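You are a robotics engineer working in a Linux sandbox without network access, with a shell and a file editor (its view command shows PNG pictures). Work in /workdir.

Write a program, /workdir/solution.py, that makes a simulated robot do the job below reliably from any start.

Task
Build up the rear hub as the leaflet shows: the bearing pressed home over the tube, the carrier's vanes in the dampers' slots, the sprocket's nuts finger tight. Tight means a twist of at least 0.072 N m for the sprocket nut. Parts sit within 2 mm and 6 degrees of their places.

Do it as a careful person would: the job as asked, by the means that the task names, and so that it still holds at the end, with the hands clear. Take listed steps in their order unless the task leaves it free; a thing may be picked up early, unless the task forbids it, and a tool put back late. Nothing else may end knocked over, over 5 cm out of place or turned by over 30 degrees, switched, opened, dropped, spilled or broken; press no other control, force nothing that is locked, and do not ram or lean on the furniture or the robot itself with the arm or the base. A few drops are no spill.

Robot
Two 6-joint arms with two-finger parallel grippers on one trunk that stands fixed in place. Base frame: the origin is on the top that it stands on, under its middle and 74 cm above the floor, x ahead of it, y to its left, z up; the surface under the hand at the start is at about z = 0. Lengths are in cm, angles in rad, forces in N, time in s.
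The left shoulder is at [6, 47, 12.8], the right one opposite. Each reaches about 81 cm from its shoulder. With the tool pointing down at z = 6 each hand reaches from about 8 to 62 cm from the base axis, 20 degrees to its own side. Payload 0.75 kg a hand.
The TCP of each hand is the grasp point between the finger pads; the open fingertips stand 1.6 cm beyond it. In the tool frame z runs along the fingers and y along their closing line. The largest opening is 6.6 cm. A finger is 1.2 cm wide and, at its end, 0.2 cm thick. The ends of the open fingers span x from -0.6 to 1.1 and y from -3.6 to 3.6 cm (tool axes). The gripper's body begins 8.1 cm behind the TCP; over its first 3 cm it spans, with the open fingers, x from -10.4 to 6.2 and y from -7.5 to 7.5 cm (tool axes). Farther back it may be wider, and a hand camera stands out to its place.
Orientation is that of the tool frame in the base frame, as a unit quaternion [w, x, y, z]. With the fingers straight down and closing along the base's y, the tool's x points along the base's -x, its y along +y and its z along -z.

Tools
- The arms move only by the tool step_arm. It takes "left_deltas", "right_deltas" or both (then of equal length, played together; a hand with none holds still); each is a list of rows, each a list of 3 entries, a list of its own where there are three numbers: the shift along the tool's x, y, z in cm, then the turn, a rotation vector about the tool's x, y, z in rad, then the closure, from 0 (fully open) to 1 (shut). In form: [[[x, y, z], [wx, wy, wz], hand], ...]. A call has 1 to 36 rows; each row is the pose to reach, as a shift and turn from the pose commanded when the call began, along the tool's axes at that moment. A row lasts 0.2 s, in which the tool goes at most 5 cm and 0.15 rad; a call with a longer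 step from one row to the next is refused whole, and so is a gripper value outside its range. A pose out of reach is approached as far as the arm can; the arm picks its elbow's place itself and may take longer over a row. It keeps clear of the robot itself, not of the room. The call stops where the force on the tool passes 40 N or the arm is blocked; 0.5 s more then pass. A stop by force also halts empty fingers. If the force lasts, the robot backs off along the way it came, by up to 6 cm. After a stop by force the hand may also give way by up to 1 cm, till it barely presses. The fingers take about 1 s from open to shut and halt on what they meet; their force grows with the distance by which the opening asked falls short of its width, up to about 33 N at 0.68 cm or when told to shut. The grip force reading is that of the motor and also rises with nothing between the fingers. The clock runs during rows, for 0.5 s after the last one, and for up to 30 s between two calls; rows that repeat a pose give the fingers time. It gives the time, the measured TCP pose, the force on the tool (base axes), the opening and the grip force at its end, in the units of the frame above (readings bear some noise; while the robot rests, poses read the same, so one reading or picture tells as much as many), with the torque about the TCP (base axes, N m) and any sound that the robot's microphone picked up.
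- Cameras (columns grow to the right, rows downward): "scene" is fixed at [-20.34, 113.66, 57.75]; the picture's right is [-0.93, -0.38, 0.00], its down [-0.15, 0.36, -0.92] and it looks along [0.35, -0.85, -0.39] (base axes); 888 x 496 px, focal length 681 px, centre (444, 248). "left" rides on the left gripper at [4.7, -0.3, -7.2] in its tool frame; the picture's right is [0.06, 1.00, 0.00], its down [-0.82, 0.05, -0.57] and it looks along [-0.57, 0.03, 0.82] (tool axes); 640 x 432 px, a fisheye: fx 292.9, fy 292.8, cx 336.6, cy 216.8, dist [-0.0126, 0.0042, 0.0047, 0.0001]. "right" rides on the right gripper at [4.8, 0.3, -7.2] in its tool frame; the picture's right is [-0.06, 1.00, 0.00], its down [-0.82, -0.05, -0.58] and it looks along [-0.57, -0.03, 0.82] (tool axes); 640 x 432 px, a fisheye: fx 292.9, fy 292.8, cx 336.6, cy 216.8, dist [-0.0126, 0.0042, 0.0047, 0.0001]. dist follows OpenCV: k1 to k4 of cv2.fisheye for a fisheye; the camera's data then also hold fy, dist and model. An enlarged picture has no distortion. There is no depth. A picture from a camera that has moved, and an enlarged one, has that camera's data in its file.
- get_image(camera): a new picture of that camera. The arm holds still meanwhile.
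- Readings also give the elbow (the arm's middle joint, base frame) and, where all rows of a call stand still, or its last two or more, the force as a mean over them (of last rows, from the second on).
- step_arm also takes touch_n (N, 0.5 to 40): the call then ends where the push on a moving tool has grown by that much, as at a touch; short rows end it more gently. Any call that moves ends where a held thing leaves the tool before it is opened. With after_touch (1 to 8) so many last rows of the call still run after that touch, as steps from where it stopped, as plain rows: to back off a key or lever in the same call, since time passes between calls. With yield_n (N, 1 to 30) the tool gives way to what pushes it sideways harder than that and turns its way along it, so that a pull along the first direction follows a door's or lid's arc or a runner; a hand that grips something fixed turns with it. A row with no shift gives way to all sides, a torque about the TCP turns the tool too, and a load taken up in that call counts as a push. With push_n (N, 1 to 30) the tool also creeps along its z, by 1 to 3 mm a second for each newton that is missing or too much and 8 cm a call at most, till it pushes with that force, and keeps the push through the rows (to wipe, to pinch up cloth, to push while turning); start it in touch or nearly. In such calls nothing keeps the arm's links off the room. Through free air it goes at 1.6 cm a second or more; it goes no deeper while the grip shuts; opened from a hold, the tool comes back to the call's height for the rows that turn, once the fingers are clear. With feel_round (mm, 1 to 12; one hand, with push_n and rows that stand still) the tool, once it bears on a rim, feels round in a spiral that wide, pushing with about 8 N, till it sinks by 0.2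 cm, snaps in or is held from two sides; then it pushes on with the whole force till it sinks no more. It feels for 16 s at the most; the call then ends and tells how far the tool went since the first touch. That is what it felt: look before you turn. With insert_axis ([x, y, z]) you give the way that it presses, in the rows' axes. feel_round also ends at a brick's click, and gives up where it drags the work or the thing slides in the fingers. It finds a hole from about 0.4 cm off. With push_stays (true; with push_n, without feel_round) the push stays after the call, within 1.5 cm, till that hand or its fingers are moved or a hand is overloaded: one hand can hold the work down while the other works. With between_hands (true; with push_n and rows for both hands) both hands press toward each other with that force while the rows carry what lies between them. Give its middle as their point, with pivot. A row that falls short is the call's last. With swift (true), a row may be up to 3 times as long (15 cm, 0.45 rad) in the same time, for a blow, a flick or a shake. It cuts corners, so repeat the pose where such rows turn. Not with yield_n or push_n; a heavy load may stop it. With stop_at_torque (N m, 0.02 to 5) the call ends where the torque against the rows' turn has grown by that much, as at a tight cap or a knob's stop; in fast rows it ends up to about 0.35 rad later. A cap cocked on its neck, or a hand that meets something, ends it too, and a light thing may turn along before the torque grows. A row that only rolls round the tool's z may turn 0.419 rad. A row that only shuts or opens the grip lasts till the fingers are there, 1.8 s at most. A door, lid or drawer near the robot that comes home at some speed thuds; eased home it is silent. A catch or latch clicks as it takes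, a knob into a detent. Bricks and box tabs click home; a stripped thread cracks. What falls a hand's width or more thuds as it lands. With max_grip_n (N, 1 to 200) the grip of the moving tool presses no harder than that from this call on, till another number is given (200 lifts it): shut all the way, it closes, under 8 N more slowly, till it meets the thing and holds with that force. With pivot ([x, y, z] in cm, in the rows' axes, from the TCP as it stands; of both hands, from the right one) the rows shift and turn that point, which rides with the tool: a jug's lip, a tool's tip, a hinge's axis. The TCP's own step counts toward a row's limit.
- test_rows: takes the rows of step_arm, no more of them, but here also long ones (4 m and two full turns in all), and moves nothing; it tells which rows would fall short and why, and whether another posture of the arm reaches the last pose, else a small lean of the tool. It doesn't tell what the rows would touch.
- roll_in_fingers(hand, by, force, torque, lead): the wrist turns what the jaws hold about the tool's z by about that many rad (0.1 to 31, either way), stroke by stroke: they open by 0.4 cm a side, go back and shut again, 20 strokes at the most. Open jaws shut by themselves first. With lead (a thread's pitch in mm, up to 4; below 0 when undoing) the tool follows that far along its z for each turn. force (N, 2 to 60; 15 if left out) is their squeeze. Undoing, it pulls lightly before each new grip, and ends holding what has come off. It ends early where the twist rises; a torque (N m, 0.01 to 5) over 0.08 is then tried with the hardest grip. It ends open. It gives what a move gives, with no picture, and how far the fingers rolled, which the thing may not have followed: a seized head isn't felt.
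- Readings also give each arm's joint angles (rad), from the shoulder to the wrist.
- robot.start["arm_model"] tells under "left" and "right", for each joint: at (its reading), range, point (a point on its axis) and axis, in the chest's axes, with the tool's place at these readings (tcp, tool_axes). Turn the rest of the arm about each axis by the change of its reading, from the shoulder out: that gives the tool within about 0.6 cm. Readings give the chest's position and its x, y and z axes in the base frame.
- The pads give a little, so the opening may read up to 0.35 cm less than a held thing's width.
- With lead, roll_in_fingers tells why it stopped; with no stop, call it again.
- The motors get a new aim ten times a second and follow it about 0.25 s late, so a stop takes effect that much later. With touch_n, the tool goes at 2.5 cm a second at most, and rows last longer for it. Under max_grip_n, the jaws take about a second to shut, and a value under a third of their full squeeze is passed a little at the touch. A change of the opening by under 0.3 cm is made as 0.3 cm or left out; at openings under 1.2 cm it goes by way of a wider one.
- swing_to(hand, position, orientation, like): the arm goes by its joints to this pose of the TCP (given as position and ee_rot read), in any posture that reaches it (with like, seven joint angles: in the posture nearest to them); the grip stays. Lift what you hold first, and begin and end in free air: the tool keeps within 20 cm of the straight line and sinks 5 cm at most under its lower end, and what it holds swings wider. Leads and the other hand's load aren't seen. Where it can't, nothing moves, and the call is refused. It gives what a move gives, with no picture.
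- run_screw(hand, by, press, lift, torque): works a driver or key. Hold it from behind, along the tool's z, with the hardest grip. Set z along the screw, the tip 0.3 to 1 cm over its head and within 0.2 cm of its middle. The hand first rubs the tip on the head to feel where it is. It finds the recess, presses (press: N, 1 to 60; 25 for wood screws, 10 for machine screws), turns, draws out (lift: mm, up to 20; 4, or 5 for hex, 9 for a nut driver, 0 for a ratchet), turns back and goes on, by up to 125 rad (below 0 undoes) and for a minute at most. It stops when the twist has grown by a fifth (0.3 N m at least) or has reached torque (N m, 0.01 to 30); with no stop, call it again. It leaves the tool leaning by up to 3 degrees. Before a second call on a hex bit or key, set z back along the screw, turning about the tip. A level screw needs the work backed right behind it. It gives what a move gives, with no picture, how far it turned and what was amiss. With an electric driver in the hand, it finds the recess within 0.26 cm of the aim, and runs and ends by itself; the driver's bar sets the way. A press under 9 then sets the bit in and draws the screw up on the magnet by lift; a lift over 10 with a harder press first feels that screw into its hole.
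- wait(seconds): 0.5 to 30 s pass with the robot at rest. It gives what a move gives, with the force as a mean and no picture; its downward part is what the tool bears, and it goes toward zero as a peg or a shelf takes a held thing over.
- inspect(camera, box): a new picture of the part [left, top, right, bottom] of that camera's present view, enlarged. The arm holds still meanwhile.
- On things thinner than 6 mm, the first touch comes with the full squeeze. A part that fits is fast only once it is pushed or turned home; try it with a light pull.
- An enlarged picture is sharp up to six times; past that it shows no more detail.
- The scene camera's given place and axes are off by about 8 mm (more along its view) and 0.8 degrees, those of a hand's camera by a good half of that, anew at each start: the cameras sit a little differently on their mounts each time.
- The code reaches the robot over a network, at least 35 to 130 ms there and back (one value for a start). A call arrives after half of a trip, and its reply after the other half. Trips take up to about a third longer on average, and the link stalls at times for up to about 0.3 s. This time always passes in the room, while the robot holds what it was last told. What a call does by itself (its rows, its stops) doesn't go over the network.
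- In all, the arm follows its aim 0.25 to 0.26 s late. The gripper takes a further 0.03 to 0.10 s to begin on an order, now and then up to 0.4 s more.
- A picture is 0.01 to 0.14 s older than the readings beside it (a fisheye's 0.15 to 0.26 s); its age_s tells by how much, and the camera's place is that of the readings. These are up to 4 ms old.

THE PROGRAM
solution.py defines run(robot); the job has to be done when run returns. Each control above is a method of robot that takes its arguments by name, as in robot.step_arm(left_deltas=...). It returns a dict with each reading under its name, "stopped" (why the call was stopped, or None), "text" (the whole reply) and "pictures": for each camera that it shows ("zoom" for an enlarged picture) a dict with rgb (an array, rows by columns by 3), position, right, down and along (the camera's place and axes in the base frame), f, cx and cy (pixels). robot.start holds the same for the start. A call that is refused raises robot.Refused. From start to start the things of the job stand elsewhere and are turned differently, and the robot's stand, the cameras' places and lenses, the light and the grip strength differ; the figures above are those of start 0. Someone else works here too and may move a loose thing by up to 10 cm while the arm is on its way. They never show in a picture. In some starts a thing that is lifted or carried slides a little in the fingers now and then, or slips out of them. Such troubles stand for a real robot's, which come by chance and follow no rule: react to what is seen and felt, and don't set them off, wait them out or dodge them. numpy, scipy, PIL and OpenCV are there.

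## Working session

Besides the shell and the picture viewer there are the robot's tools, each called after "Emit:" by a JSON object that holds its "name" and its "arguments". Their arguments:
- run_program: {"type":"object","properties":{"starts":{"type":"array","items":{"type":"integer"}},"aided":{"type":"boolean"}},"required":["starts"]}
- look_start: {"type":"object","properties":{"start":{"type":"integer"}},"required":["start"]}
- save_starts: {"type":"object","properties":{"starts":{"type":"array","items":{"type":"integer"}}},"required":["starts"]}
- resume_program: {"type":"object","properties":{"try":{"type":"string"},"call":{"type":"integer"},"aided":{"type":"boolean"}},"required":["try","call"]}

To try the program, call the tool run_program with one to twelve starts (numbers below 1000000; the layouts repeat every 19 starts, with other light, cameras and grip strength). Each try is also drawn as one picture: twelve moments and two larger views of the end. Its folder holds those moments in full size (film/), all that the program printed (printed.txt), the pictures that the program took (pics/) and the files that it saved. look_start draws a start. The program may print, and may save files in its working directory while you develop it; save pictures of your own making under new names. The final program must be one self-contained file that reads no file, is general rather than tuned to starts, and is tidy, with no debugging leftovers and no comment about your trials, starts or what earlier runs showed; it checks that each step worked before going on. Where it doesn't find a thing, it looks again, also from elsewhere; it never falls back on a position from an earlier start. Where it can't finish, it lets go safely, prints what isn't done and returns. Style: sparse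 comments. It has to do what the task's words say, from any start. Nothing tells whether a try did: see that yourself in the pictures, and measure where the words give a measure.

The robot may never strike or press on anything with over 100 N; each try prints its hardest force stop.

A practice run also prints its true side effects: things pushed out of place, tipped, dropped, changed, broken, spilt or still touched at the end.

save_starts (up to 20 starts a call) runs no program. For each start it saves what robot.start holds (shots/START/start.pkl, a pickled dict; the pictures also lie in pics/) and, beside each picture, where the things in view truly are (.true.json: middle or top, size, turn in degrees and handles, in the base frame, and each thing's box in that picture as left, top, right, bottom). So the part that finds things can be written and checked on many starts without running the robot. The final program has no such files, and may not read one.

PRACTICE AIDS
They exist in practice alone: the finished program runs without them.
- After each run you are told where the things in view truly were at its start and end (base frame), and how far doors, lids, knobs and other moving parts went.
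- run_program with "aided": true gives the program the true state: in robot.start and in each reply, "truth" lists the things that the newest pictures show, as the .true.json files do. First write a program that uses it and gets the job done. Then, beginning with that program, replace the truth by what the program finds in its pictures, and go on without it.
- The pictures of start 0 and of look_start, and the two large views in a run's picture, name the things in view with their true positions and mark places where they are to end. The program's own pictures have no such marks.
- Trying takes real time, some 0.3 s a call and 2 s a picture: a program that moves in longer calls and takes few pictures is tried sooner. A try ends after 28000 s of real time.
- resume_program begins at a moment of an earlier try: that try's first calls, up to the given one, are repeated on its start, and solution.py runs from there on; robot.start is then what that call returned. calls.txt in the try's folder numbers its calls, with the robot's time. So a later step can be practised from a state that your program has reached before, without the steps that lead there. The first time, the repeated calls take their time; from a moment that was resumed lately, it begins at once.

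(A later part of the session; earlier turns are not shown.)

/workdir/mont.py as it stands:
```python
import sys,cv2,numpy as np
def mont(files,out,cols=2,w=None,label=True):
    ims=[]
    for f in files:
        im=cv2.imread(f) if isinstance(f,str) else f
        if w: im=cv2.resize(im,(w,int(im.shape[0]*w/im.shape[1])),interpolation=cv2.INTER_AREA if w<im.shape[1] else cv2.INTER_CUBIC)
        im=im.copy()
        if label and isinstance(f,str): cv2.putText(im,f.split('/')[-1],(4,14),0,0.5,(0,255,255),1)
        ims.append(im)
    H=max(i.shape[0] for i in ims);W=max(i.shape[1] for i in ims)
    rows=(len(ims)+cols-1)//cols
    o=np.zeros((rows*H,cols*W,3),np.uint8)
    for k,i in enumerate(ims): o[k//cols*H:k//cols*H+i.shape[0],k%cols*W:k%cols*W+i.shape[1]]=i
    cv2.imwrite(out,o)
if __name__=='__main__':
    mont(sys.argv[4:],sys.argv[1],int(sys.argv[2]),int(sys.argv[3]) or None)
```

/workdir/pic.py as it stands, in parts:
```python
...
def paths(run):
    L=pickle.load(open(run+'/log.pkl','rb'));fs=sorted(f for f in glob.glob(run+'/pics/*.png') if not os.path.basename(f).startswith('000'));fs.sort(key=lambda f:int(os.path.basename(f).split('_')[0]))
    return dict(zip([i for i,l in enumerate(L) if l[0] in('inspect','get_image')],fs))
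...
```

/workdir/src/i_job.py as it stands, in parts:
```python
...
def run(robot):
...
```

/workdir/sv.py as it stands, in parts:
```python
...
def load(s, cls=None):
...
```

```bash
cd /workdir && cat devrobot.py xdev.py rp.py st.py xres.py sm.sh sub.py; ls runs | tail -50; free -m; df -h . | tail -1
```

```text
# ---- dev only
import pickle as _pk, time as _tm
np.set_printoptions(suppress=True, linewidth=170, precision=3)
class Rec:
    def __init__(s, robot):
        s.r = robot; s.start = robot.start; s.Refused = robot.Refused; s.truth = {}; s.n = 0; s.npic = 0
        s.log = [('start', {}, s.strip(robot.start))]; s.see(robot.start); s.last_truth = robot.start.get('truth')
    def strip(s, r):
        o = {k: v for k, v in r.items() if k != 'pictures'}
        o['pictures'] = {c: {k: v for k, v in p.items() if k != 'rgb'} for c, p in r.get('pictures', {}).items()}
        return o
    def see(s, r):
        t = r.get('truth')
        if t: s.last_truth = t
    def things(s, name):
        t = s.last_truth; t = t['things'] if isinstance(t, dict) else t
        return [x for x in t if name in x['name']]
    def __getattr__(s, name):
        def call(**kw):
            try: r = getattr(s.r, name)(**kw)
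            except s.Refused as e: T_('!! HITCH refused', str(e)[:200]); raise
            s.n += 1; s.npic += len(r.get('pictures', {})); s.see(r)
            s.log.append((name, kw, s.strip(r))); return r
        return call
    def save(s): _pk.dump(s.log, open('log.pkl', 'wb'))
def true_pose(t): return upright(t['centre'][0], t['centre'][1], t['foot_top_z'][0], np.radians(t['yaw']))
def fmt(T): return '(%.2f %.2f %.2f | %.1f tilt %.1f)' % (*T[:3, 3], np.degrees(heading(T)), np.degrees(tilt(T)))
def fd(d): return '[%.2f %.2f %.2f deg | %.2f %.2f %.2f]' % (*np.degrees(d[:3]), *d[3:])


# ---- trace (dev only)
import traceback as _tb
NAME = {'tube': 'tube', 'bearing': 'bearing', 'damper': 'damper', 'carrier': 'carrier', 'sprocket': 'rear sprocket', 'nut': 'nut', 'hub': 'hub'}
_R = None; _F = None; _J = None
def T_(*a): print('%4d' % _R.n, *a, file=_F, flush=True)
def _true(shape, near):
    L = _R.things(NAME.get(shape.name.split()[-1], '?')) if _R.last_truth else []
    if not L: return 'unseen'
    t = min(L, key=lambda t: norm(np.array(t['centre']) - near[:3, 3]))
    d = np.array(t['centre'][:2]) - near[:2, 3]
    return 'true d(%.1f %.1f) z%s yaw %.0f tilt %s' % (*d, t['foot_top_z'], np.degrees(wrap(np.radians(t['yaw']) - heading(near), 2 * PI / shape.fold)) if shape.fold else 0, t['tilt'])
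def _wrap(cls, name, after=None, before=None):
    old = getattr(cls, name)
    def new(self, *a, **k):
        if before: before(self, *a, **k)
        r = old(self, *a, **k)
        if after: after(r, self, *a, **k)
        return r
    setattr(cls, name, new)
_init = Hitch.__init__
def _hitch(self, *a): _init(self, *a); T_('!! HITCH', str(a[0])[:170])
Hitch.__init__ = _hitch
_wrap(Bench, 'match', lambda m, b, v, t, *a: T_('   match', v.arm.side[0], t.shape.name, '%.2f n%d' % (m.score, m.samples), fd(offset(t.pose, v.pose @ m.pose)), _true(t.shape, v.pose @ m.pose @ frame(t.shape.middle))))
_fit = View.fit; _scores = []
def _fit2(self, *a, **k): m = _fit(self, *a, **k); _scores.append(m.score); del _scores[:-60]; return m
View.fit = _fit2
_wrap(Bench, 'sight_load', lambda r, b, arm: T_('   held %.2f/%.2f slid %.2f' % (_scores[0], max(_scores[1:]), r), fd(offset(inv(arm.grip.pose), arm.held)), 'w %.2f' % arm.width, _true(arm.load.shape, arm.hand @ arm.held @ frame(arm.load.shape.middle))), lambda *a: _scores.clear())
_wrap(Bench, 'grasp', lambda r, b, t, arm, g, p: T_('   grasped w %.2f push %.1f' % (arm.width, arm.push), fd(offset(inv(g.pose), arm.held))), lambda b, t, arm, g, p: T_(' GRASP', t.shape.name, arm.side, fmt(t.pose), 'span %.0f cost %.1f q5 %.1f w %.2f/%.1f tilt %.0f' % (arm.span(t.pose), g.cost, arm.links.joints(p @ g.pose)[5], g.width, g.opening, np.degrees(tilt(p @ g.pose)))))
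_wrap(Arm, 'lower', lambda r, arm, z, *a, **k: T_('   lower', 'left %.2f push %.1f' % (arm.height - z, arm.push)))
_wrap(Arm, 'bear', lambda r, arm, f, n: T_('   bear', f, 'z %.2f' % arm.height, _R.log[-1][2][arm.side + '_contact_force'], arm.sounds, (arm.stopped or '')[:90]))
_wrap(Arm, 'roll', lambda r, arm, a, p, **k: (k or 0 < a < 0.2) and T_('   roll %.2f q5 %.2f z %.2f Mz %.2f w %.2f' % (a, arm.q[5], arm.height, arm.twist, arm.width), _R.log[-1][2][arm.side + '_contact_force'], (arm.stopped or '')[29:62]))
_wrap(Arm, 'feel_round', lambda r, arm: T_('   feel z %.2f' % arm.height, (arm.stopped or '')[29:110]))
_wrap(Bench, 'set_down', None, lambda b, arm, lane=None: T_(' SET DOWN', arm.load.shape.name))
_wrap(Table, 'identify', lambda r, b, sh, views, c, spread, *a: T_('   identify', sh.name, len(views), c.round(1), '%.1f -> %.2f' % (spread, r[0]), r[1] is not None and (fmt(r[1]), _true(sh, r[1] @ frame(sh.middle)))))
_wrap(Table, 'note_find', lambda r, b, t, p: T_('   FIND', t.shape.name, 'askew' * t.askew, 'fitted' * t.fitted, fmt(t.pose)))
_wrap(Bench, 'let_go', None, lambda b, arm, rest: T_('   let go', fmt(arm.hand @ arm.held), 'hand tilt %.0f' % np.degrees(tilt(arm.hand))))
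_wrap(Bench, 'look_for', None, lambda b, ts: T_(' LOOK FOR', ts[0].shape.name))
_wrap(Table, 'take_stock', lambda r, b, views: T_('   stock', len(views), 'missing', [t.shape.name for t in b.things if not t.known]))
_wrap(Job, 'hub_lane', lambda r, b: T_('   lane', r[0], [t.shape.name for t in r[1]]))
_wrap(Job, 'survey', lambda r, b: T_('   found', ' '.join('%s(%.0f,%.0f)' % (t.shape.name[:3], *t.xy) for t in b.things if t.known), [np.degrees(a.zero).round(1).tolist() for a in b.arms]))
def _state(b): return _pk.dumps({k: v for k, v in b.__dict__.items() if k in ('leaflet', 'doubted')} | dict(arms=[{k: v for k, v in a.__dict__.items() if k not in ('robot', 'lens', 'links', 'load', 'grip', 'finger_matches')} for a in b.arms], things=[dict(t.__dict__, shape=t.shape.name) for t in b.things], doubted=[]))
_states = {}
def _step(b, step, *a):
    global _J
    _J = b; _states[len(_states)] = (_R.n, _state(b)); _pk.dump(_states, open('states.pkl', 'wb')); T_('STEP', len(_states) - 1, step.__name__, [getattr(x, 'name', x) for x in a], 't %.0f' % _R.log[-1][2].get('clock', 0))
_wrap(Job, 'attempt', None, _step)
_wrap(Job, 'carrier_play', lambda r, b: T_('   PLAY', fd(r)))
_wrap(Arm, 'drag', lambda r, arm, g: T_('   dragged', fd(offset(arm.hand, g))), lambda arm, g: T_('   drag', fd(offset(arm.hand, g))))
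_run = run
def run(robot):
    global _R, _F
    _R = Rec(robot); _F = open('trace.txt', 'w')
    try: _run(_R)
    except Exception: print(_tb.format_exc()[-900:])
    finally:
        _R.save(); print('calls', _R.n, 'hitches', sum('HITCH' in l for l in open('trace.txt')))
from dev import *
class Replay:
    Refused=type('Refused',(Exception,),{})
    def __init__(s,run):
        d='runs/'+run; s.L,out=loadlog(d); s.files=[o[0] for o in out]; s.k=0; s.n=0
        s.start=dict(s.L[0][2]); s.start['pictures']={c:dict(p,rgb=cv2.imread('%s/pics/000_%s.png'%(d,c))[:,:,::-1].copy() if os.path.exists('%s/pics/000_%s.png'%(d,c)) else np.zeros((432,640,3),np.uint8)) for c,p in s.start['pictures'].items()}
    def __getattr__(s,name):
        def call(**kw):
            s.n+=1; n,_,r=s.L[s.n]
            if n!=name: raise StopIteration('diverged at %d'%s.n)
            r=dict(r)
            if n in('inspect','get_image'):
                r['pictures']={c:dict(p,rgb=cv2.imread(s.files[s.k])[:,:,::-1].copy()) for c,p in r['pictures'].items()}; s.k+=1
            return r
        return call
def view_at(job,run,call):
    """the View of a logged inspect call, with job's calibration"""
    L,out=loadlog('runs/'+run); idx=[i for i,e in enumerate(L) if e[0] in('inspect','get_image')]; f,kw,r,last=out[idx.index(call)]
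    arm=job.arms[kw['camera']=='right']; arm.note(last); v=View(dict(r['pictures']['zoom'],rgb=cv2.imread(f)[:,:,::-1].copy()))
    v.arm,v.q,v.pose,v.load=arm,arm.q,arm.camera(arm.q),None
    for side in (-1,1): v.block(put(inv(arm.mount),finger_body(arm.width,side)))
    return v
from dev import *
SH={s.name:s for s in (HUB,TUBE,BEARING,DAMPER,CARRIER,SPROCKET,NUT,STAND)}
def restore(job,blob):
    S=pickle.loads(blob); job.leaflet=S['leaflet']
    for a,d in zip(job.arms,S['arms']): a.__dict__.update(d)
    job.things=[]
    for d in S['things']:
        t=Thing(SH[d['shape']]); t.__dict__.update({k:v for k,v in d.items() if k!='shape'}); job.things.append(t)
    job.hub,job.carrier,job.sprocket=job.things[:3]
def state(run,k):
    st=pickle.load(open('runs/%s/log.pkl'%run,'rb'))[0][2]
    st['pictures']={c:dict(p,rgb=np.zeros((432,640,3),np.uint8)) for c,p in st['pictures'].items()}
    class R: start=st; Refused=Exception
    job=Job(R); S=pickle.load(open('runs/%s/states.pkl'%run,'rb')); restore(job,S[k if k>=0 else len(S)+k][1]); return job

# ---- resume (dev only)
def resumed(robot, run, k):
    SH = {s.name: s for s in (HUB, TUBE, BEARING, DAMPER, CARRIER, SPROCKET, NUT, STAND)}
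    now = robot.start; st = _pk.load(open('/workdir/runs/%s/log.pkl' % run, 'rb'))[0][2]
    st['pictures'] = {c: dict(p, rgb=np.zeros((432, 640, 3), np.uint8)) for c, p in st['pictures'].items()}
    robot.start = st; job = Job(robot); S = _pk.loads(_pk.load(open('/workdir/runs/%s/states.pkl' % run, 'rb'))[k][1]); job.leaflet = S['leaflet']
    for a, d in zip(job.arms, S['arms']): a.__dict__.update(d); a.finger_matches = [1]
    job.things = []
    for d in S['things']:
        t = Thing(SH[d['shape']]); t.__dict__.update({k: v for k, v in d.items() if k != 'shape'}); job.things.append(t)
    job.hub, job.carrier, job.sprocket = job.things[:3]
    return job
#!/bin/bash
# sm.sh RUNNO: hitches per start
for d in runs/$1_start*; do echo "== ${d#runs/} $(grep -c . $d/calls.txt) calls; $(grep -i 'not done' $d/printed.txt | cut -c1-200)"; grep -E "HITCH|FIND|PLAY" $d/trace.txt | sed 's/!! HITCH//; s/; the commanded.*//; s/(the readings.*//; s/  */ /g' | cut -c1-110 | head -${2:-25}; done
def sub(p,*pairs):
    s=open('/workdir/'+p).read()
    for a,b in pairs:
        assert s.count(a)==1,(p,a,s.count(a))
        s=s.replace(a,b)
    open('/workdir/'+p,'w').write(s)
def between(p,a,b):
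    s=open('/workdir/'+p).read(); i=s.index(a); return s[i:s.index(b,i)]
025_start205
025_start206
025_start207
025_start208
026_start209
026_start213
026_start217
026_start223
027_start223
028_start228
028_start229
028_start230
028_start231
028_start232
028_start233
028_start234
028_start235
028_start236
028_start237
028_start238
028_start239
029_start240
029_start241
029_start242
029_start243
029_start244
029_start245
029_start246
029_start248
029_start250
029_start257
030_start300
031_start229
031_start230
031_start232
031_start233
032_start230
033_start230
034_start228
034_start231
034_start234
034_start238
034_start239
034_start240
034_start241
034_start242
034_start243
034_start244
034_start245
034_start246
               total        used        free      shared  buff/cache   available
Mem:            3984         343        3649          13         222        3641
Swap:              0           0           0
/dev/vda        252G  6.0G   76G   8% /
```

```bash
cd /workdir && for s in 231 242; do echo == $s; tail -12 runs/034_start$s/trace.txt | cut -c1-200; ls -la --time-style=full-iso runs/034_start$s/ | head -12; cat runs/034_start$s/printed.txt | tail -5; done; dmesg 2>/dev/null | tail -10
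```

```text
== 231
 158    grasped w 4.61 push 6.2 [0.00 0.00 -0.00 deg | -0.02 -0.07 0.00]
 158    drag [-0.00 -0.00 -0.00 deg | 0.70 -1.50 -0.00]
 163    bear 0 z 6.01 [-0.3, -0.1, -0.8]  
 163    dragged [-0.94 -0.20 -1.44 deg | -0.22 0.22 0.05]
 165    match r hub 0.77 n455 [-0.17 -0.28 -0.16 deg | -0.77 0.20 -0.11] true d(0.1 0.3) z[0.0, 7.1] yaw 1 tilt 0
 165    lane (array([20.423, -0.636]), array([20.423, -0.636])) []
 165  GRASP tube right (18.24 -40.45 0.00 | -0.0 tilt 0.0) span 14 cost 0.6 q5 0.1 w 1.55/3.4 tilt 9
 167    match r tube 0.69 n116 [0.07 -0.36 -0.00 deg | -0.22 -0.06 0.32] true d(0.9 0.3) z[0.0, 4.8] yaw 0 tilt 0
 173    lower left 0.00 push 0.9
 174    grasped w 1.58 push 3.9 [0.00 0.00 0.00 deg | 0.08 0.00 -0.00]
 175 !! HITCH the tube slipped out of the fingers
 177  LOOK FOR tube
total 1432
drwxr-xr-x   4 agent agent    4096 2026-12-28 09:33:25.291200982 +0000 .
drwxr-xr-x 101 agent agent    4096 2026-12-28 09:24:01.131174011 +0000 ..
-rw-r--r--   1 agent agent    3626 1970-01-01 00:00:00.000000000 +0000 calls.txt
drwxr-xr-x   2 agent agent    4096 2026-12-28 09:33:25.083200972 +0000 film
-rw-r--r--   1 agent agent 1321242 1970-01-01 00:00:00.000000000 +0000 film.png
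drwxr-xr-x   2 agent agent    4096 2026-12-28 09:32:52.658444859 +0000 pics
-rw-r--r--   1 agent agent       0 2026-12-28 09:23:58.199848965 +0000 printed.txt
-rw-r--r--   1 agent agent  104745 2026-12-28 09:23:57.853931460 +0000 solution.py
-rw-r--r--   1 agent agent    6391 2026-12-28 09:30:28.517327213 +0000 states.pkl
-rw-r--r--   1 agent agent    5018 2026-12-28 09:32:41.875198906 +0000 trace.txt
== 242
 206    lower left -0.04 push 0.4
 207    grasped w 2.97 push 1.2 [0.00 0.00 0.00 deg | 0.01 -0.01 0.13]
 210    held 0.21/0.56 slid 0.19 [0.25 0.13 1.14 deg | -0.03 0.06 0.03] w 2.97 true d(0.1 0.2) z[9.5, 12.0] yaw -0 tilt 1
 211    match r hub 0.77 n182 [-0.00 -0.05 -0.22 deg | 0.01 -0.03 0.00] true d(0.1 0.1) z[0.0, 7.1] yaw 1 tilt 0
 216    held 0.23/0.58 slid 0.38 [1.70 1.27 1.01 deg | -0.10 0.22 -0.18] w 2.97 true d(0.1 0.0) z[7.9, 10.3] yaw -1 tilt 0
 225    held 0.25/0.59 slid 0.06 [1.47 1.25 1.11 deg | -0.09 0.19 -0.14] w 2.97 true d(0.0 0.0) z[7.3, 10.2] yaw -0 tilt 3
 229    lower left 0.01 push 1.2
 229    let go (24.26 -5.54 5.48 | -67.9 tilt 1.1) hand tilt 3
 232    match r damper 0.49 n128 [-0.34 -0.20 -1.09 deg | 0.09 -0.02 -0.06] true d(0.2 0.2) z[4.6, 7.0] yaw -0 tilt 0
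 232 !! HITCH the damper is not in its seat
 232  LOOK FOR damper
 238    match r hub 0.64 n431 [-0.04 0.05 -0.01 deg | -0.06 -0.06 0.01] true d(0.2 0.2) z[0.0, 7.1] yaw 1 tilt 0
total 1556
drwxr-xr-x   4 agent agent    4096 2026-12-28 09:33:36.399201513 +0000 .
drwxr-xr-x 101 agent agent    4096 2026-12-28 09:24:01.131174011 +0000 ..
-rw-r--r--   1 agent agent    4767 1970-01-01 00:00:00.000000000 +0000 calls.txt
drwxr-xr-x   2 agent agent    4096 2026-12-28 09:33:34.791201436 +0000 film
-rw-r--r--   1 agent agent 1422158 1970-01-01 00:00:00.000000000 +0000 film.png
drwxr-xr-x   2 agent agent    4096 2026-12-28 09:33:07.753687683 +0000 pics
-rw-r--r--   1 agent agent       0 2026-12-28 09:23:29.932918614 +0000 printed.txt
-rw-r--r--   1 agent agent  104745 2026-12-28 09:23:29.591021695 +0000 solution.py
-rw-r--r--   1 agent agent   25417 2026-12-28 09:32:02.951213420 +0000 states.pkl
-rw-r--r--   1 agent agent    6474 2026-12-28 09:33:08.035200157 +0000 trace.txt
```

```bash
cd /workdir && for s in 238 243; do echo "=== $s"; awk '/STEP 2 /,0' runs/034_start$s/trace.txt | cut -c1-190 | head -48; done
```

```text
=== 238
 143 STEP 2 insert ['bearing'] t 0
 143  GRASP bearing right (37.07 -36.05 0.00 | 0.0 tilt 0.0) span 33 cost 0.0 q5 -0.1 w 3.55/5.2 tilt 0
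 145    match r bearing 0.77 n173 [-0.01 0.17 0.00 deg | 0.03 -0.03 -0.00] true d(-0.3 -0.0) z[0.0, 1.2] yaw 0 tilt 0
 154    lower left 0.06 push 1.4
 155    grasped w 3.59 push 3.6 [0.00 0.00 0.00 deg | 0.02 0.00 -0.04]
 158    held 0.10/0.72 slid 0.04 [0.01 0.12 0.01 deg | 0.04 -0.01 -0.00] w 3.59 true d(-0.3 -0.1) z[9.7, 10.9] yaw 0 tilt 1
 159    match r hub 0.74 n315 [-0.27 -0.03 0.06 deg | -0.02 -0.02 -0.02] true d(-0.4 -0.0) z[0.0, 7.1] yaw -0 tilt 0
 168    held 0.11/0.76 slid 0.02 [-0.06 0.30 0.01 deg | 0.03 -0.01 0.01] w 3.59 true d(-0.4 -0.1) z[7.2, 8.4] yaw 0 tilt 0
 170    lower left 0.50 push 8.4
 171    feel z 7.05 : it sank and bears again, or is held from two sides; the commanded pose is now t
 171    let go (21.43 0.41 6.43 | 69.5 tilt 0.2) hand tilt 0
 174    match r bearing 0.29 n159 [-0.07 -0.13 -0.00 deg | -0.11 0.08 0.31] true d(-0.3 0.1) z[5.6, 8.3] yaw 0 tilt 18
 174 !! HITCH the bearing is not in its seat
 174  LOOK FOR bearing
 180    match r hub 0.69 n494 [-0.21 -0.02 -0.10 deg | -0.01 -0.00 0.03] true d(-0.4 -0.0) z[0.0, 7.1] yaw -0 tilt 0
 180    identify bearing 3 [21.5  0.4  4. ] 12.0 -> 0.32 ('(21.60 0.58 6.43 | -1.9 tilt 18.8)', 'true d(-0.4 -0.0) z[5.6, 8.3] yaw 0 tilt 18')
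 186    identify bearing 3 [21.5  0.4  7. ] 0.8 -> 0.42 ('(21.58 0.53 6.24 | -5.0 tilt 17.8)', 'true d(-0.4 0.0) z[5.6, 8.3] yaw 0 tilt 18')
 186    FIND bearing askew  (21.58 0.53 6.24 | -5.0 tilt 17.8)
 186  GRASP bearing right (21.58 0.53 6.24 | -5.0 tilt 17.8) span 50 cost 0.7 q5 0.2 w 3.55/4.9 tilt 18
 188    match r bearing 0.78 n165 [-0.89 -0.43 0.00 deg | 0.02 0.06 0.06] true d(-0.4 -0.0) z[5.6, 8.3] yaw 0 tilt 18
 197    lower left -0.04 push 0.7
 198 !! HITCH the fingers have not got the bearing
 200  GRASP bearing right (21.59 0.57 6.32 | -5.1 tilt 17.3) span 50 cost 0.7 q5 0.2 w 3.55/4.9 tilt 3
 202    match r bearing 0.39 n160 [1.11 -3.83 0.01 deg | 0.11 0.07 -0.49] true d(-0.5 -0.2) z[6.0, 7.2] yaw 0 tilt 0
 209    lower left 0.12 push 6.8
 210 !! HITCH the fingers have not got the bearing
 212 !! HITCH the bearing is out of reach
 213 !! HITCH the bearing is out of reach
 213 !! HITCH the bearing is out of reach
 213 !! HITCH the bearing is out of reach
 213 !! HITCH the bearing is out of reach
 213 !! HITCH the bearing is out of reach
 213 !! HITCH the bearing is out of reach
 213 !! HITCH the bearing is out of reach
 213 !! HITCH the bearing is out of reach
 213 !! HITCH the bearing is out of reach
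 213 !! HITCH the bearing is out of reach
 213 STEP 3 stand_down [] t 388
=== 243
 147 STEP 2 insert ['bearing'] t 0
 147  GRASP bearing right (48.24 -5.84 0.00 | -0.0 tilt 0.0) span 59 cost 0.6 q5 -0.0 w 3.55/5.2 tilt 9
 150    match r bearing 0.78 n173 [-0.20 0.22 0.00 deg | 0.01 0.00 -0.07] true d(0.1 -0.1) z[0.0, 1.2] yaw 0 tilt 0
 159    lower left -0.02 push 0.9
 160    grasped w 3.58 push 1.4 [0.00 0.00 0.00 deg | -0.13 0.00 0.07]
 163    held 0.12/0.74 slid 0.11 [0.01 0.97 -0.01 deg | -0.14 0.00 0.15] w 3.58 true d(0.2 -0.1) z[10.9, 12.1] yaw 0 tilt 1
 164    match r hub 0.74 n301 [-0.14 0.01 -0.04 deg | -0.04 0.06 0.00] true d(0.1 -0.2) z[0.0, 7.1] yaw 0 tilt 0
 169    held 0.12/0.74 slid 0.02 [0.17 1.10 -0.03 deg | -0.14 0.01 0.16] w 3.58 true d(0.1 -0.1) z[7.6, 8.8] yaw 0 tilt 1
 172    lower left 0.51 push 8.0
 173    feel z 7.20 
 173    let go (23.64 -1.60 6.70 | 61.3 tilt 0.4) hand tilt 10
 176    match r bearing 0.23 n157 [0.05 -0.07 0.00 deg | -0.36 -0.15 0.44] true d(0.0 -0.1) z[5.8, 8.4] yaw 0 tilt 24
 176 !! HITCH the bearing is not in its seat
 176  LOOK FOR bearing
 182    match r hub 0.72 n493 [-0.11 -0.07 0.43 deg | -0.13 -0.48 0.01] true d(0.2 -0.1) z[0.0, 7.1] yaw -0 tilt 0
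 182    identify bearing 3 [23.7 -1.3  4. ] 12.0 -> 0.34 ('(23.58 -1.49 6.61 | -5.2 tilt 24.8)', 'true d(0.2 -0.1) z[5.8, 8.4] yaw 0 tilt 24')
 188    identify bearing 3 [23.5 -1.7  7.2] 0.8 -> 0.48 ('(23.60 -1.49 6.60 | -0.9 tilt 23.8)', 'true d(0.1 -0.1) z[5.8, 8.4] yaw 0 tilt 24')
 188    FIND bearing askew  (23.60 -1.49 6.60 | -0.9 tilt 23.8)
 188  GRASP bearing right (23.60 -1.49 6.60 | -0.9 tilt 23.8) span 49 cost 1.4 q5 -0.1 w 3.55/4.9 tilt 9
 190    match r bearing 0.81 n172 [0.27 -0.50 0.00 deg | 0.01 0.01 -0.05] true d(0.1 -0.1) z[5.8, 8.4] yaw 0 tilt 24
 197    lower left 0.04 push -0.2
 198 !! HITCH the fingers have not got the bearing
 200  GRASP bearing right (23.61 -1.46 6.55 | -1.1 tilt 24.1) span 49 cost 1.4 q5 -0.0 w 3.55/4.9 tilt 8
 202    match r bearing 0.55 n160 [-7.95 3.86 0.01 deg | -0.10 -0.22 -0.52] true d(0.1 -0.3) z[6.0, 7.2] yaw 0 tilt 0
 213    lower left 0.05 push 1.0
 214 !! HITCH the fingers have not got the bearing
 216 !! HITCH the bearing is out of reach
 217 !! HITCH the bearing is out of reach
 217 !! HITCH the bearing is out of reach
 217 !! HITCH the bearing is out of reach
 217 !! HITCH the bearing is out of reach
 217 !! HITCH the bearing is out of reach
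 217 !! HITCH the bearing is out of reach
 217 !! HITCH the bearing is out of reach
 217 !! HITCH the bearing is out of reach
 217 !! HITCH the bearing is out of reach
 217 !! HITCH the bearing is out of reach
 217 STEP 3 stand_down [] t 403
```

```bash
cd /workdir && for d in runs/028_* runs/031_* runs/034_*; do echo "== $d"; awk '/insert \[.bearing/,/press_bearing/' $d/trace.txt | grep -E "held|lower|feel|let go|match . bearing" | tail -5 | cut -c1-150; done 2>/dev/null | head -150
```

```text
== runs/028_start228
== runs/028_start229
== runs/028_start230
== runs/028_start231
== runs/028_start232
== runs/028_start233
== runs/028_start234
== runs/028_start235
== runs/028_start236
== runs/028_start237
== runs/028_start238
== runs/028_start239
== runs/031_start229
 171    held 0.09/0.70 slid 0.01 [0.05 -0.44 -0.00 deg | 0.00 0.00 0.04] w 3.51 true d(-0.2 -0.1) z[10.3, 11.6] yaw 0 tilt 1
 176    held 0.10/0.76 slid 0.02 [0.02 -0.33 -0.00 deg | -0.00 0.00 0.05] w 3.51 true d(-0.2 -0.0) z[7.6, 8.8] yaw 0 tilt 0
 180    lower left 0.05 push 5.9
 180    let go (20.62 1.24 6.60 | 79.6 tilt 0.3) hand tilt 1
 183    match r bearing 0.77 n166 [0.17 0.34 -0.00 deg | 0.04 0.02 0.12] true d(-0.2 -0.0) z[6.0, 7.2] yaw 0 tilt 0
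== runs/031_start230
 281    held 0.12/0.72 slid 0.05 [-0.02 0.26 0.02 deg | -0.06 -0.01 0.16] w 3.50 true d(-0.2 -0.1) z[10.0, 11.2] yaw 0 tilt 1
 287    held 0.13/0.72 slid 0.01 [-0.02 0.35 0.02 deg | -0.07 -0.02 0.17] w 3.50 true d(-0.2 -0.1) z[7.6, 8.8] yaw 0 tilt 0
 290    lower left 0.20 push 8.6
 290    let go (21.07 -0.42 6.71 | -64.1 tilt 0.3) hand tilt 0
 293    match l bearing 0.76 n164 [-0.21 0.35 0.00 deg | -0.02 0.00 0.13] true d(-0.2 -0.2) z[6.0, 7.2] yaw 0 tilt 0
== runs/031_start232
 227    held 0.11/0.59 slid 0.04 [0.15 -0.17 0.00 deg | -0.01 -0.00 0.10] w 3.53 true d(-0.8 0.2) z[10.3, 11.5] yaw 0 tilt 0
 237    held 0.11/0.57 slid 0.01 [0.18 0.04 0.00 deg | -0.01 -0.00 0.09] w 3.53 true d(-0.8 0.2) z[7.1, 8.3] yaw 0 tilt 0
 239    lower left 0.34 push 3.9
 239    let go (23.16 -1.31 6.70 | -64.9 tilt 0.4) hand tilt 0
 242    match l bearing 0.55 n167 [0.80 -7.54 -0.04 deg | -0.02 -0.03 0.69] true d(-0.8 0.1) z[5.8, 8.5] yaw 0 tilt 17
== runs/031_start233
 230    held 0.12/0.63 slid 0.09 [-0.43 0.37 0.02 deg | 0.03 -0.03 0.12] w 3.55 true d(0.6 -0.1) z[9.8, 11.0] yaw 0 tilt 1
 240    held 0.13/0.61 slid 0.03 [-0.62 0.58 0.02 deg | 0.02 -0.03 0.13] w 3.55 true d(0.7 -0.0) z[7.3, 8.5] yaw 0 tilt 0
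 242    lower left 0.17 push 4.5
 242    let go (20.73 -0.83 6.90 | -77.2 tilt 0.4) hand tilt 1
 245    match l bearing 0.72 n164 [-0.90 -0.16 0.00 deg | -0.04 0.04 0.15] true d(0.7 -0.0) z[6.0, 7.2] yaw 0 tilt 0
== runs/034_start228
 183    held 0.09/0.66 slid 0.03 [0.11 0.10 0.00 deg | 0.12 -0.00 0.07] w 3.55 true d(-0.0 0.2) z[10.2, 11.5] yaw 0 tilt 1
 189    held 0.11/0.72 slid 0.00 [0.16 0.08 0.00 deg | 0.12 -0.00 0.08] w 3.55 true d(0.0 0.2) z[7.5, 8.7] yaw 0 tilt 0
 192    lower left 0.26 push 6.1
 192    let go (21.16 0.16 6.57 | -78.1 tilt 0.6) hand tilt 1
 195    match l bearing 0.77 n164 [-0.09 0.07 -0.00 deg | 0.02 -0.03 0.14] true d(-0.0 0.2) z[6.0, 7.2] yaw 0 tilt 0
== runs/034_start231
== runs/034_start234
 188    held 0.10/0.70 slid 0.03 [-0.17 -0.10 0.00 deg | 0.07 -0.01 0.06] w 3.50 true d(0.3 -0.1) z[9.4, 10.7] yaw 0 tilt 1
 198    held 0.11/0.71 slid 0.00 [-0.14 -0.15 0.00 deg | 0.07 -0.00 0.06] w 3.50 true d(0.4 -0.1) z[7.0, 8.3] yaw 0 tilt 1
 201    lower left 0.28 push 11.1
 201    let go (22.87 -0.59 6.53 | 69.7 tilt 0.8) hand tilt 1
 204    match r bearing 0.74 n172 [-0.05 0.19 -0.00 deg | 0.05 0.05 0.16] true d(0.4 -0.1) z[6.0, 7.2] yaw 0 tilt 0
== runs/034_start238
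 174    match r bearing 0.29 n159 [-0.07 -0.13 -0.00 deg | -0.11 0.08 0.31] true d(-0.3 0.1) z[5.6, 8.3] yaw 0 tilt 18
 188    match r bearing 0.78 n165 [-0.89 -0.43 0.00 deg | 0.02 0.06 0.06] true d(-0.4 -0.0) z[5.6, 8.3] yaw 0 tilt 18
 197    lower left -0.04 push 0.7
 202    match r bearing 0.39 n160 [1.11 -3.83 0.01 deg | 0.11 0.07 -0.49] true d(-0.5 -0.2) z[6.0, 7.2] yaw 0 tilt 0
 209    lower left 0.12 push 6.8
== runs/034_start239
 173    held 0.13/0.72 slid 0.03 [-0.04 0.18 0.00 deg | -0.04 -0.00 0.05] w 3.59 true d(-0.9 -0.0) z[9.8, 11.1] yaw 0 tilt 1
 181    held 0.10/0.74 slid 0.01 [-0.02 0.28 0.00 deg | -0.05 -0.00 0.06] w 3.59 true d(-1.0 -0.0) z[7.1, 8.4] yaw 0 tilt 1
 184    lower left 0.21 push 7.0
 184    let go (22.25 -0.42 6.62 | 71.9 tilt 0.4) hand tilt 1
 187    match r bearing 0.76 n166 [0.09 0.12 0.01 deg | 0.01 -0.04 0.13] true d(-0.9 -0.1) z[6.0, 7.2] yaw 0 tilt 0
== runs/034_start240
 270    held 0.11/0.72 slid 0.03 [0.05 0.50 -0.00 deg | 0.00 0.00 0.02] w 3.54 true d(-0.2 0.1) z[9.7, 11.0] yaw 0 tilt 1
 280    held 0.11/0.77 slid 0.02 [0.08 0.71 -0.00 deg | -0.01 0.00 0.03] w 3.54 true d(-0.1 0.1) z[7.0, 8.3] yaw 0 tilt 0
 283    lower left 0.14 push 9.1
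 283    let go (23.45 -1.46 6.46 | 69.2 tilt 0.2) hand tilt 1
 286    match r bearing 0.70 n174 [0.01 0.06 -0.00 deg | 0.08 -0.03 0.19] true d(-0.1 0.1) z[6.0, 7.2] yaw 0 tilt 0
== runs/034_start241
 121    held 0.10/0.68 slid 0.01 [-0.15 0.22 -0.00 deg | 0.20 -0.01 0.23] w 3.57 true d(-0.8 -0.2) z[7.1, 8.4] yaw 0 tilt 0
 123    lower left 0.50 push 5.4
 124    feel z 7.09 
 124    let go (20.03 -0.19 6.70 | 61.5 tilt 0.6) hand tilt 1
 127    match r bearing 0.74 n151 [-0.16 0.05 -0.01 deg | -0.24 0.01 0.05] true d(-0.8 -0.2) z[6.0, 7.2] yaw 0 tilt 0
== runs/034_start242
 147    held 0.12/0.71 slid 0.02 [0.21 0.74 -0.01 deg | -0.03 0.01 0.05] w 3.52 true d(0.1 0.1) z[7.2, 8.4] yaw 0 tilt 1
 149    lower left 0.54 push 7.1
 150    feel z 7.20 : it sank and bears again, or is held from two sides; the commanded pose is now t
 150    let go (22.70 -2.00 6.63 | 66.2 tilt 0.5) hand tilt 1
 153    match r bearing 0.70 n174 [0.04 0.13 0.00 deg | 0.09 0.02 0.14] true d(0.1 0.1) z[6.0, 7.2] yaw 0 tilt 0
== runs/034_start243
 176    match r bearing 0.23 n157 [0.05 -0.07 0.00 deg | -0.36 -0.15 0.44] true d(0.0 -0.1) z[5.8, 8.4] yaw 0 tilt 24
 190    match r bearing 0.81 n172 [0.27 -0.50 0.00 deg | 0.01 0.01 -0.05] true d(0.1 -0.1) z[5.8, 8.4] yaw 0 tilt 24
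 197    lower left 0.04 push -0.2
 202    match r bearing 0.55 n160 [-7.95 3.86 0.01 deg | -0.10 -0.22 -0.52] true d(0.1 -0.3) z[6.0, 7.2] yaw 0 tilt 0
 213    lower left 0.05 push 1.0
== runs/034_start244
 141    held 0.08/0.73 slid 0.03 [-0.27 0.46 0.01 deg | -0.09 -0.01 0.15] w 3.53 true d(-0.2 -0.0) z[10.3, 11.5] yaw 0 tilt 0
 147    held 0.10/0.73 slid 0.01 [-0.35 0.60 0.02 deg | -0.10 -0.01 0.15] w 3.53 true d(-0.2 -0.1) z[7.4, 8.6] yaw 0 tilt 0
 150    lower left 0.32 push 10.0
 150    let go (22.82 -0.19 6.57 | 76.5 tilt 0.2) hand tilt 1
 153    match r bearing 0.73 n171 [-0.08 0.12 -0.00 deg | 0.06 -0.02 0.16] true d(-0.2 -0.0) z[6.0, 7.2] yaw 0 tilt 0
== runs/034_start245
 144    held 0.09/0.71 slid 0.04 [0.05 -0.13 0.01 deg | 0.05 -0.00 0.07] w 3.57 true d(-0.6 -0.6) z[10.3, 11.6] yaw 0 tilt 1
 151    held 0.08/0.74 slid 0.02 [0.17 -0.12 0.02 deg | 0.05 -0.00 0.08] w 3.57 true d(-0.6 -0.5) z[7.3, 8.5] yaw 0 tilt 1
 154    lower left 0.32 push 12.9
 154    let go (24.05 -1.51 6.48 | 73.5 tilt 0.3) hand tilt 9
 157    match r bearing 0.73 n174 [-0.08 0.12 0.00 deg | 0.02 0.07 0.09] true d(-0.6 -0.6) z[6.0, 7.2] yaw 0 tilt 0
== runs/034_start246
 196    held 0.12/0.76 slid 0.00 [0.02 -0.13 0.01 deg | 0.06 -0.01 0.13] w 3.52 true d(-0.3 0.1) z[7.4, 8.6] yaw 0 tilt 0
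 198    lower left 0.53 push 7.4
 199    feel z 7.12 : it sank and bears again, or is held from two sides; the commanded pose is now t
 199    let go (24.09 -0.98 6.62 | 76.8 tilt 0.6) hand tilt 1
 202    match r bearing 0.76 n163 [0.11 0.06 0.00 deg | -0.03 -0.02 0.14] true d(-0.3 0.0) z[6.0, 7.2] yaw 0 tilt 0
```

```bash
cd /workdir && python3 - <<'E'
import json,glob
for f in sorted(glob.glob('shots/*/pics/*scene*.true.json'))[:19]:
    t=json.load(open(f)); t=t['things'] if isinstance(t,dict) else t
    s=[x for x in t if 'sprocket' in x['name'] and 'nut' not in x['name'] or 'stand' in x['name']]
    print(f.split('/')[1],[(x['name'],x['centre'],x.get('size'),x['yaw']) for x in s])
E
grep -nE "STEP|out of reach|GRASP nut|FIND|stock|found" runs/034_start240/trace.txt | cut -c1-220 | tail -42; cat pic.py
```

```text
0 [('sprocket carrier', [34.4, -8.1, 2.3], [12.8, 12.8, 4.6], 16.0), ('rear sprocket', [34.5, 31.0, 2.5], [15.1, 15.1, 0.6], -90.0)]
1 [('sprocket carrier', [27.7, -12.7, 2.3], [12.8, 12.8, 4.6], -77.0), ('rear sprocket', [29.5, 26.0, 2.5], [15.1, 15.1, 0.6], -90.0)]
10 [('sprocket carrier', [39.3, -23.9, 2.3], [12.8, 12.8, 4.6], 5.0), ('rear sprocket', [39.5, 16.0, 2.5], [15.1, 15.1, 0.6], -90.0)]
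11 [('sprocket carrier', [44.2, -23.7, 2.3], [12.8, 12.8, 4.6], 36.0), ('rear sprocket', [39.5, 16.0, 2.5], [15.1, 15.1, 0.6], -90.0)]
12 [('sprocket carrier', [31.9, -15.6, 2.3], [12.8, 12.8, 4.6], -78.0), ('rear sprocket', [34.5, 21.0, 2.5], [15.1, 15.1, 0.6], -90.0)]
13 [('sprocket carrier', [44.3, -2.8, 2.3], [12.8, 12.8, 4.6], -151.0), ('rear sprocket', [39.5, 26.0, 2.5], [15.1, 15.1, 0.6], -90.0)]
14 [('sprocket carrier', [34.2, -25.8, 2.3], [12.8, 12.8, 4.6], 178.0), ('rear sprocket', [34.5, 11.0, 2.5], [15.1, 15.1, 0.6], -90.0)]
15 [('sprocket carrier', [40.0, -18.4, 2.3], [12.8, 12.8, 4.6], 83.0), ('rear sprocket', [39.5, 21.0, 2.5], [15.1, 15.1, 0.6], -90.0)]
16 [('sprocket carrier', [43.0, -8.3, 2.3], [12.8, 12.8, 4.6], -88.0), ('rear sprocket', [39.5, 31.0, 2.5], [15.1, 15.1, 0.6], -90.0)]
17 [('sprocket carrier', [40.9, -18.3, 2.3], [12.8, 12.8, 4.6], -94.0), ('rear sprocket', [39.5, 26.0, 2.5], [15.1, 15.1, 0.6], -90.0)]
18 [('sprocket carrier', [41.9, -20.2, 2.3], [12.8, 12.8, 4.6], -6.0), ('rear sprocket', [39.5, 16.0, 2.5], [15.1, 15.1, 0.6], -90.0)]
2 [('sprocket carrier', [50.5, -38.1, 2.3], [12.8, 12.8, 4.6], -155.0), ('rear sprocket', [34.5, 21.0, 2.5], [15.1, 15.1, 0.6], -90.0)]
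3 [('sprocket carrier', [32.2, -26.4, 2.3], [12.8, 12.8, 4.6], -88.0), ('rear sprocket', [34.5, 11.0, 2.5], [15.1, 15.1, 0.6], -90.0)]
4 [('sprocket carrier', [43.2, -19.5, 2.3], [12.8, 12.8, 4.6], -14.0), ('rear sprocket', [39.5, 26.0, 2.5], [15.1, 15.1, 0.6], -90.0)]
5 [('sprocket carrier', [34.2, -12.4, 2.3], [12.8, 12.8, 4.6], -57.0), ('rear sprocket', [39.5, 26.0, 2.5], [15.1, 15.1, 0.6], -90.0)]
6 [('sprocket carrier', [39.5, -11.8, 2.3], [12.8, 12.8, 4.6], -77.0), ('rear sprocket', [34.5, 26.0, 2.5], [15.1, 15.1, 0.6], -90.0)]
7 [('sprocket carrier', [32.3, -10.5, 2.3], [12.8, 12.8, 4.6], -88.0), ('rear sprocket', [34.5, 31.0, 2.5], [15.1, 15.1, 0.6], -90.0)]
8 [('sprocket carrier', [45.4, -25.4, 2.3], [12.8, 12.8, 4.6], -109.0), ('rear sprocket', [39.5, 16.0, 2.5], [15.1, 15.1, 0.6], -90.0)]
9 [('sprocket carrier', [35.2, -26.0, 2.3], [12.8, 12.8, 4.6], 45.0), ('rear sprocket', [39.5, 16.0, 2.5], [15.1, 15.1, 0.6], -90.0)]
1:   0 STEP 0 new [] t 0
10:  72    stock 18 missing ['nut']
11:  90    stock 9 missing ['nut']
12: 109    stock 9 missing ['nut']
13: 109    found hub(33,3) car(32,-16) spr(35,21) tub(31,-33) bea(20,0) dam(20,-13) nut(22,6) dam(46,-35) nut(16,23) dam(41,-41) nut(15,1) dam(21,-29) sta(35,21) [[0.3, 0.0, -0.0, -1.8, -1.2, 0.8], [-0.2, -0.1, 0.1, -0.4
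14: 109 STEP 1 insert ['tube'] t 0
16: 109  GRASP nut left (14.99 0.82 0.00 | 18.5 tilt 0.0) span 47 cost 0.0 q5 -0.1 w 1.20/2.8 tilt 0
25: 132  GRASP nut left (22.09 6.26 0.00 | -9.5 tilt 0.0) span 44 cost 0.0 q5 -0.5 w 1.20/2.8 tilt 0
63: 216 STEP 2 insert ['bearing'] t 0
65: 218    stock 1 missing ['nut']
95: 286 STEP 3 press_bearing [] t 0
102: 303 STEP 4 insert ['damper', 1] t 479
113: 332 STEP 5 insert ['damper', 2] t 0
124: 358 STEP 6 insert ['damper', 3] t 0
135: 383 STEP 7 insert ['damper', 4] t 0
146: 413 STEP 8 insert ['carrier'] t 0
157: 437 STEP 9 insert ['sprocket'] t 0
168: 469 STEP 10 fit_nut [1] t 0
169: 469  GRASP nut left (20.03 16.03 0.00 | -157.6 tilt 0.0) span 34 cost 0.0 q5 0.0 w 1.20/2.8 tilt 0
201: 545 STEP 11 fit_nut [2] t 818
202: 545  GRASP nut left (12.02 11.92 0.00 | 179.9 tilt 0.0) span 36 cost 0.0 q5 0.2 w 1.20/2.8 tilt 0
234: 625 STEP 12 fit_nut [3] t 960
235: 625  GRASP nut left (15.94 22.60 0.00 | -0.2 tilt 0.0) span 26 cost 0.0 q5 0.4 w 1.20/2.8 tilt 0
267: 700 STEP 13 fit_nut [4] t 1097
269: 737    stock 18 missing ['nut']
272: 750    FIND nut   (34.94 28.20 0.00 | 26.2 tilt 0.0)
273: 750 !! HITCH the nut is out of reach
275: 751 !! HITCH the nut is out of reach
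277: 751 !! HITCH the nut is out of reach
279: 751 !! HITCH the nut is out of reach
281: 751 !! HITCH the nut is out of reach
283: 751 !! HITCH the nut is out of reach
285: 751 !! HITCH the nut is out of reach
287: 751 !! HITCH the nut is out of reach
289: 751 !! HITCH the nut is out of reach
291: 751 !! HITCH the nut is out of reach
293: 751 !! HITCH the nut is out of reach
295: 751 !! HITCH the nut is out of reach
297: 751 !! HITCH the nut is out of reach
299: 751 !! HITCH the nut is out of reach
300: 751 STEP 14 stand_down [] t 1182
# pic.py RUN call... -> paths of the pictures taken at these calls
import sys,pickle,glob,os
def paths(run):
    L=pickle.load(open(run+'/log.pkl','rb'));fs=sorted(f for f in glob.glob(run+'/pics/*.png') if not os.path.basename(f).startswith('000'));fs.sort(key=lambda f:int(os.path.basename(f).split('_')[0]))
    return dict(zip([i for i,l in enumerate(L) if l[0] in('inspect','get_image')],fs))
if __name__=='__main__':
    P=paths(sys.argv[1]); print(' '.join(P[int(c)] for c in sys.argv[2:]))
```

```bash
cd /workdir && python3 - <<'E'
from pic import paths
from mont import mont
P=paths('runs/034_start240'); ks=[k for k in P if 736<k<752]; print(ks)
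import subprocess
subprocess.run(['python3','mont.py','/tmp/m.png','3','520']+[P[k] for k in ks][-6:])
E
```

```text
[737, 740, 742, 744, 746, 748, 750]
```

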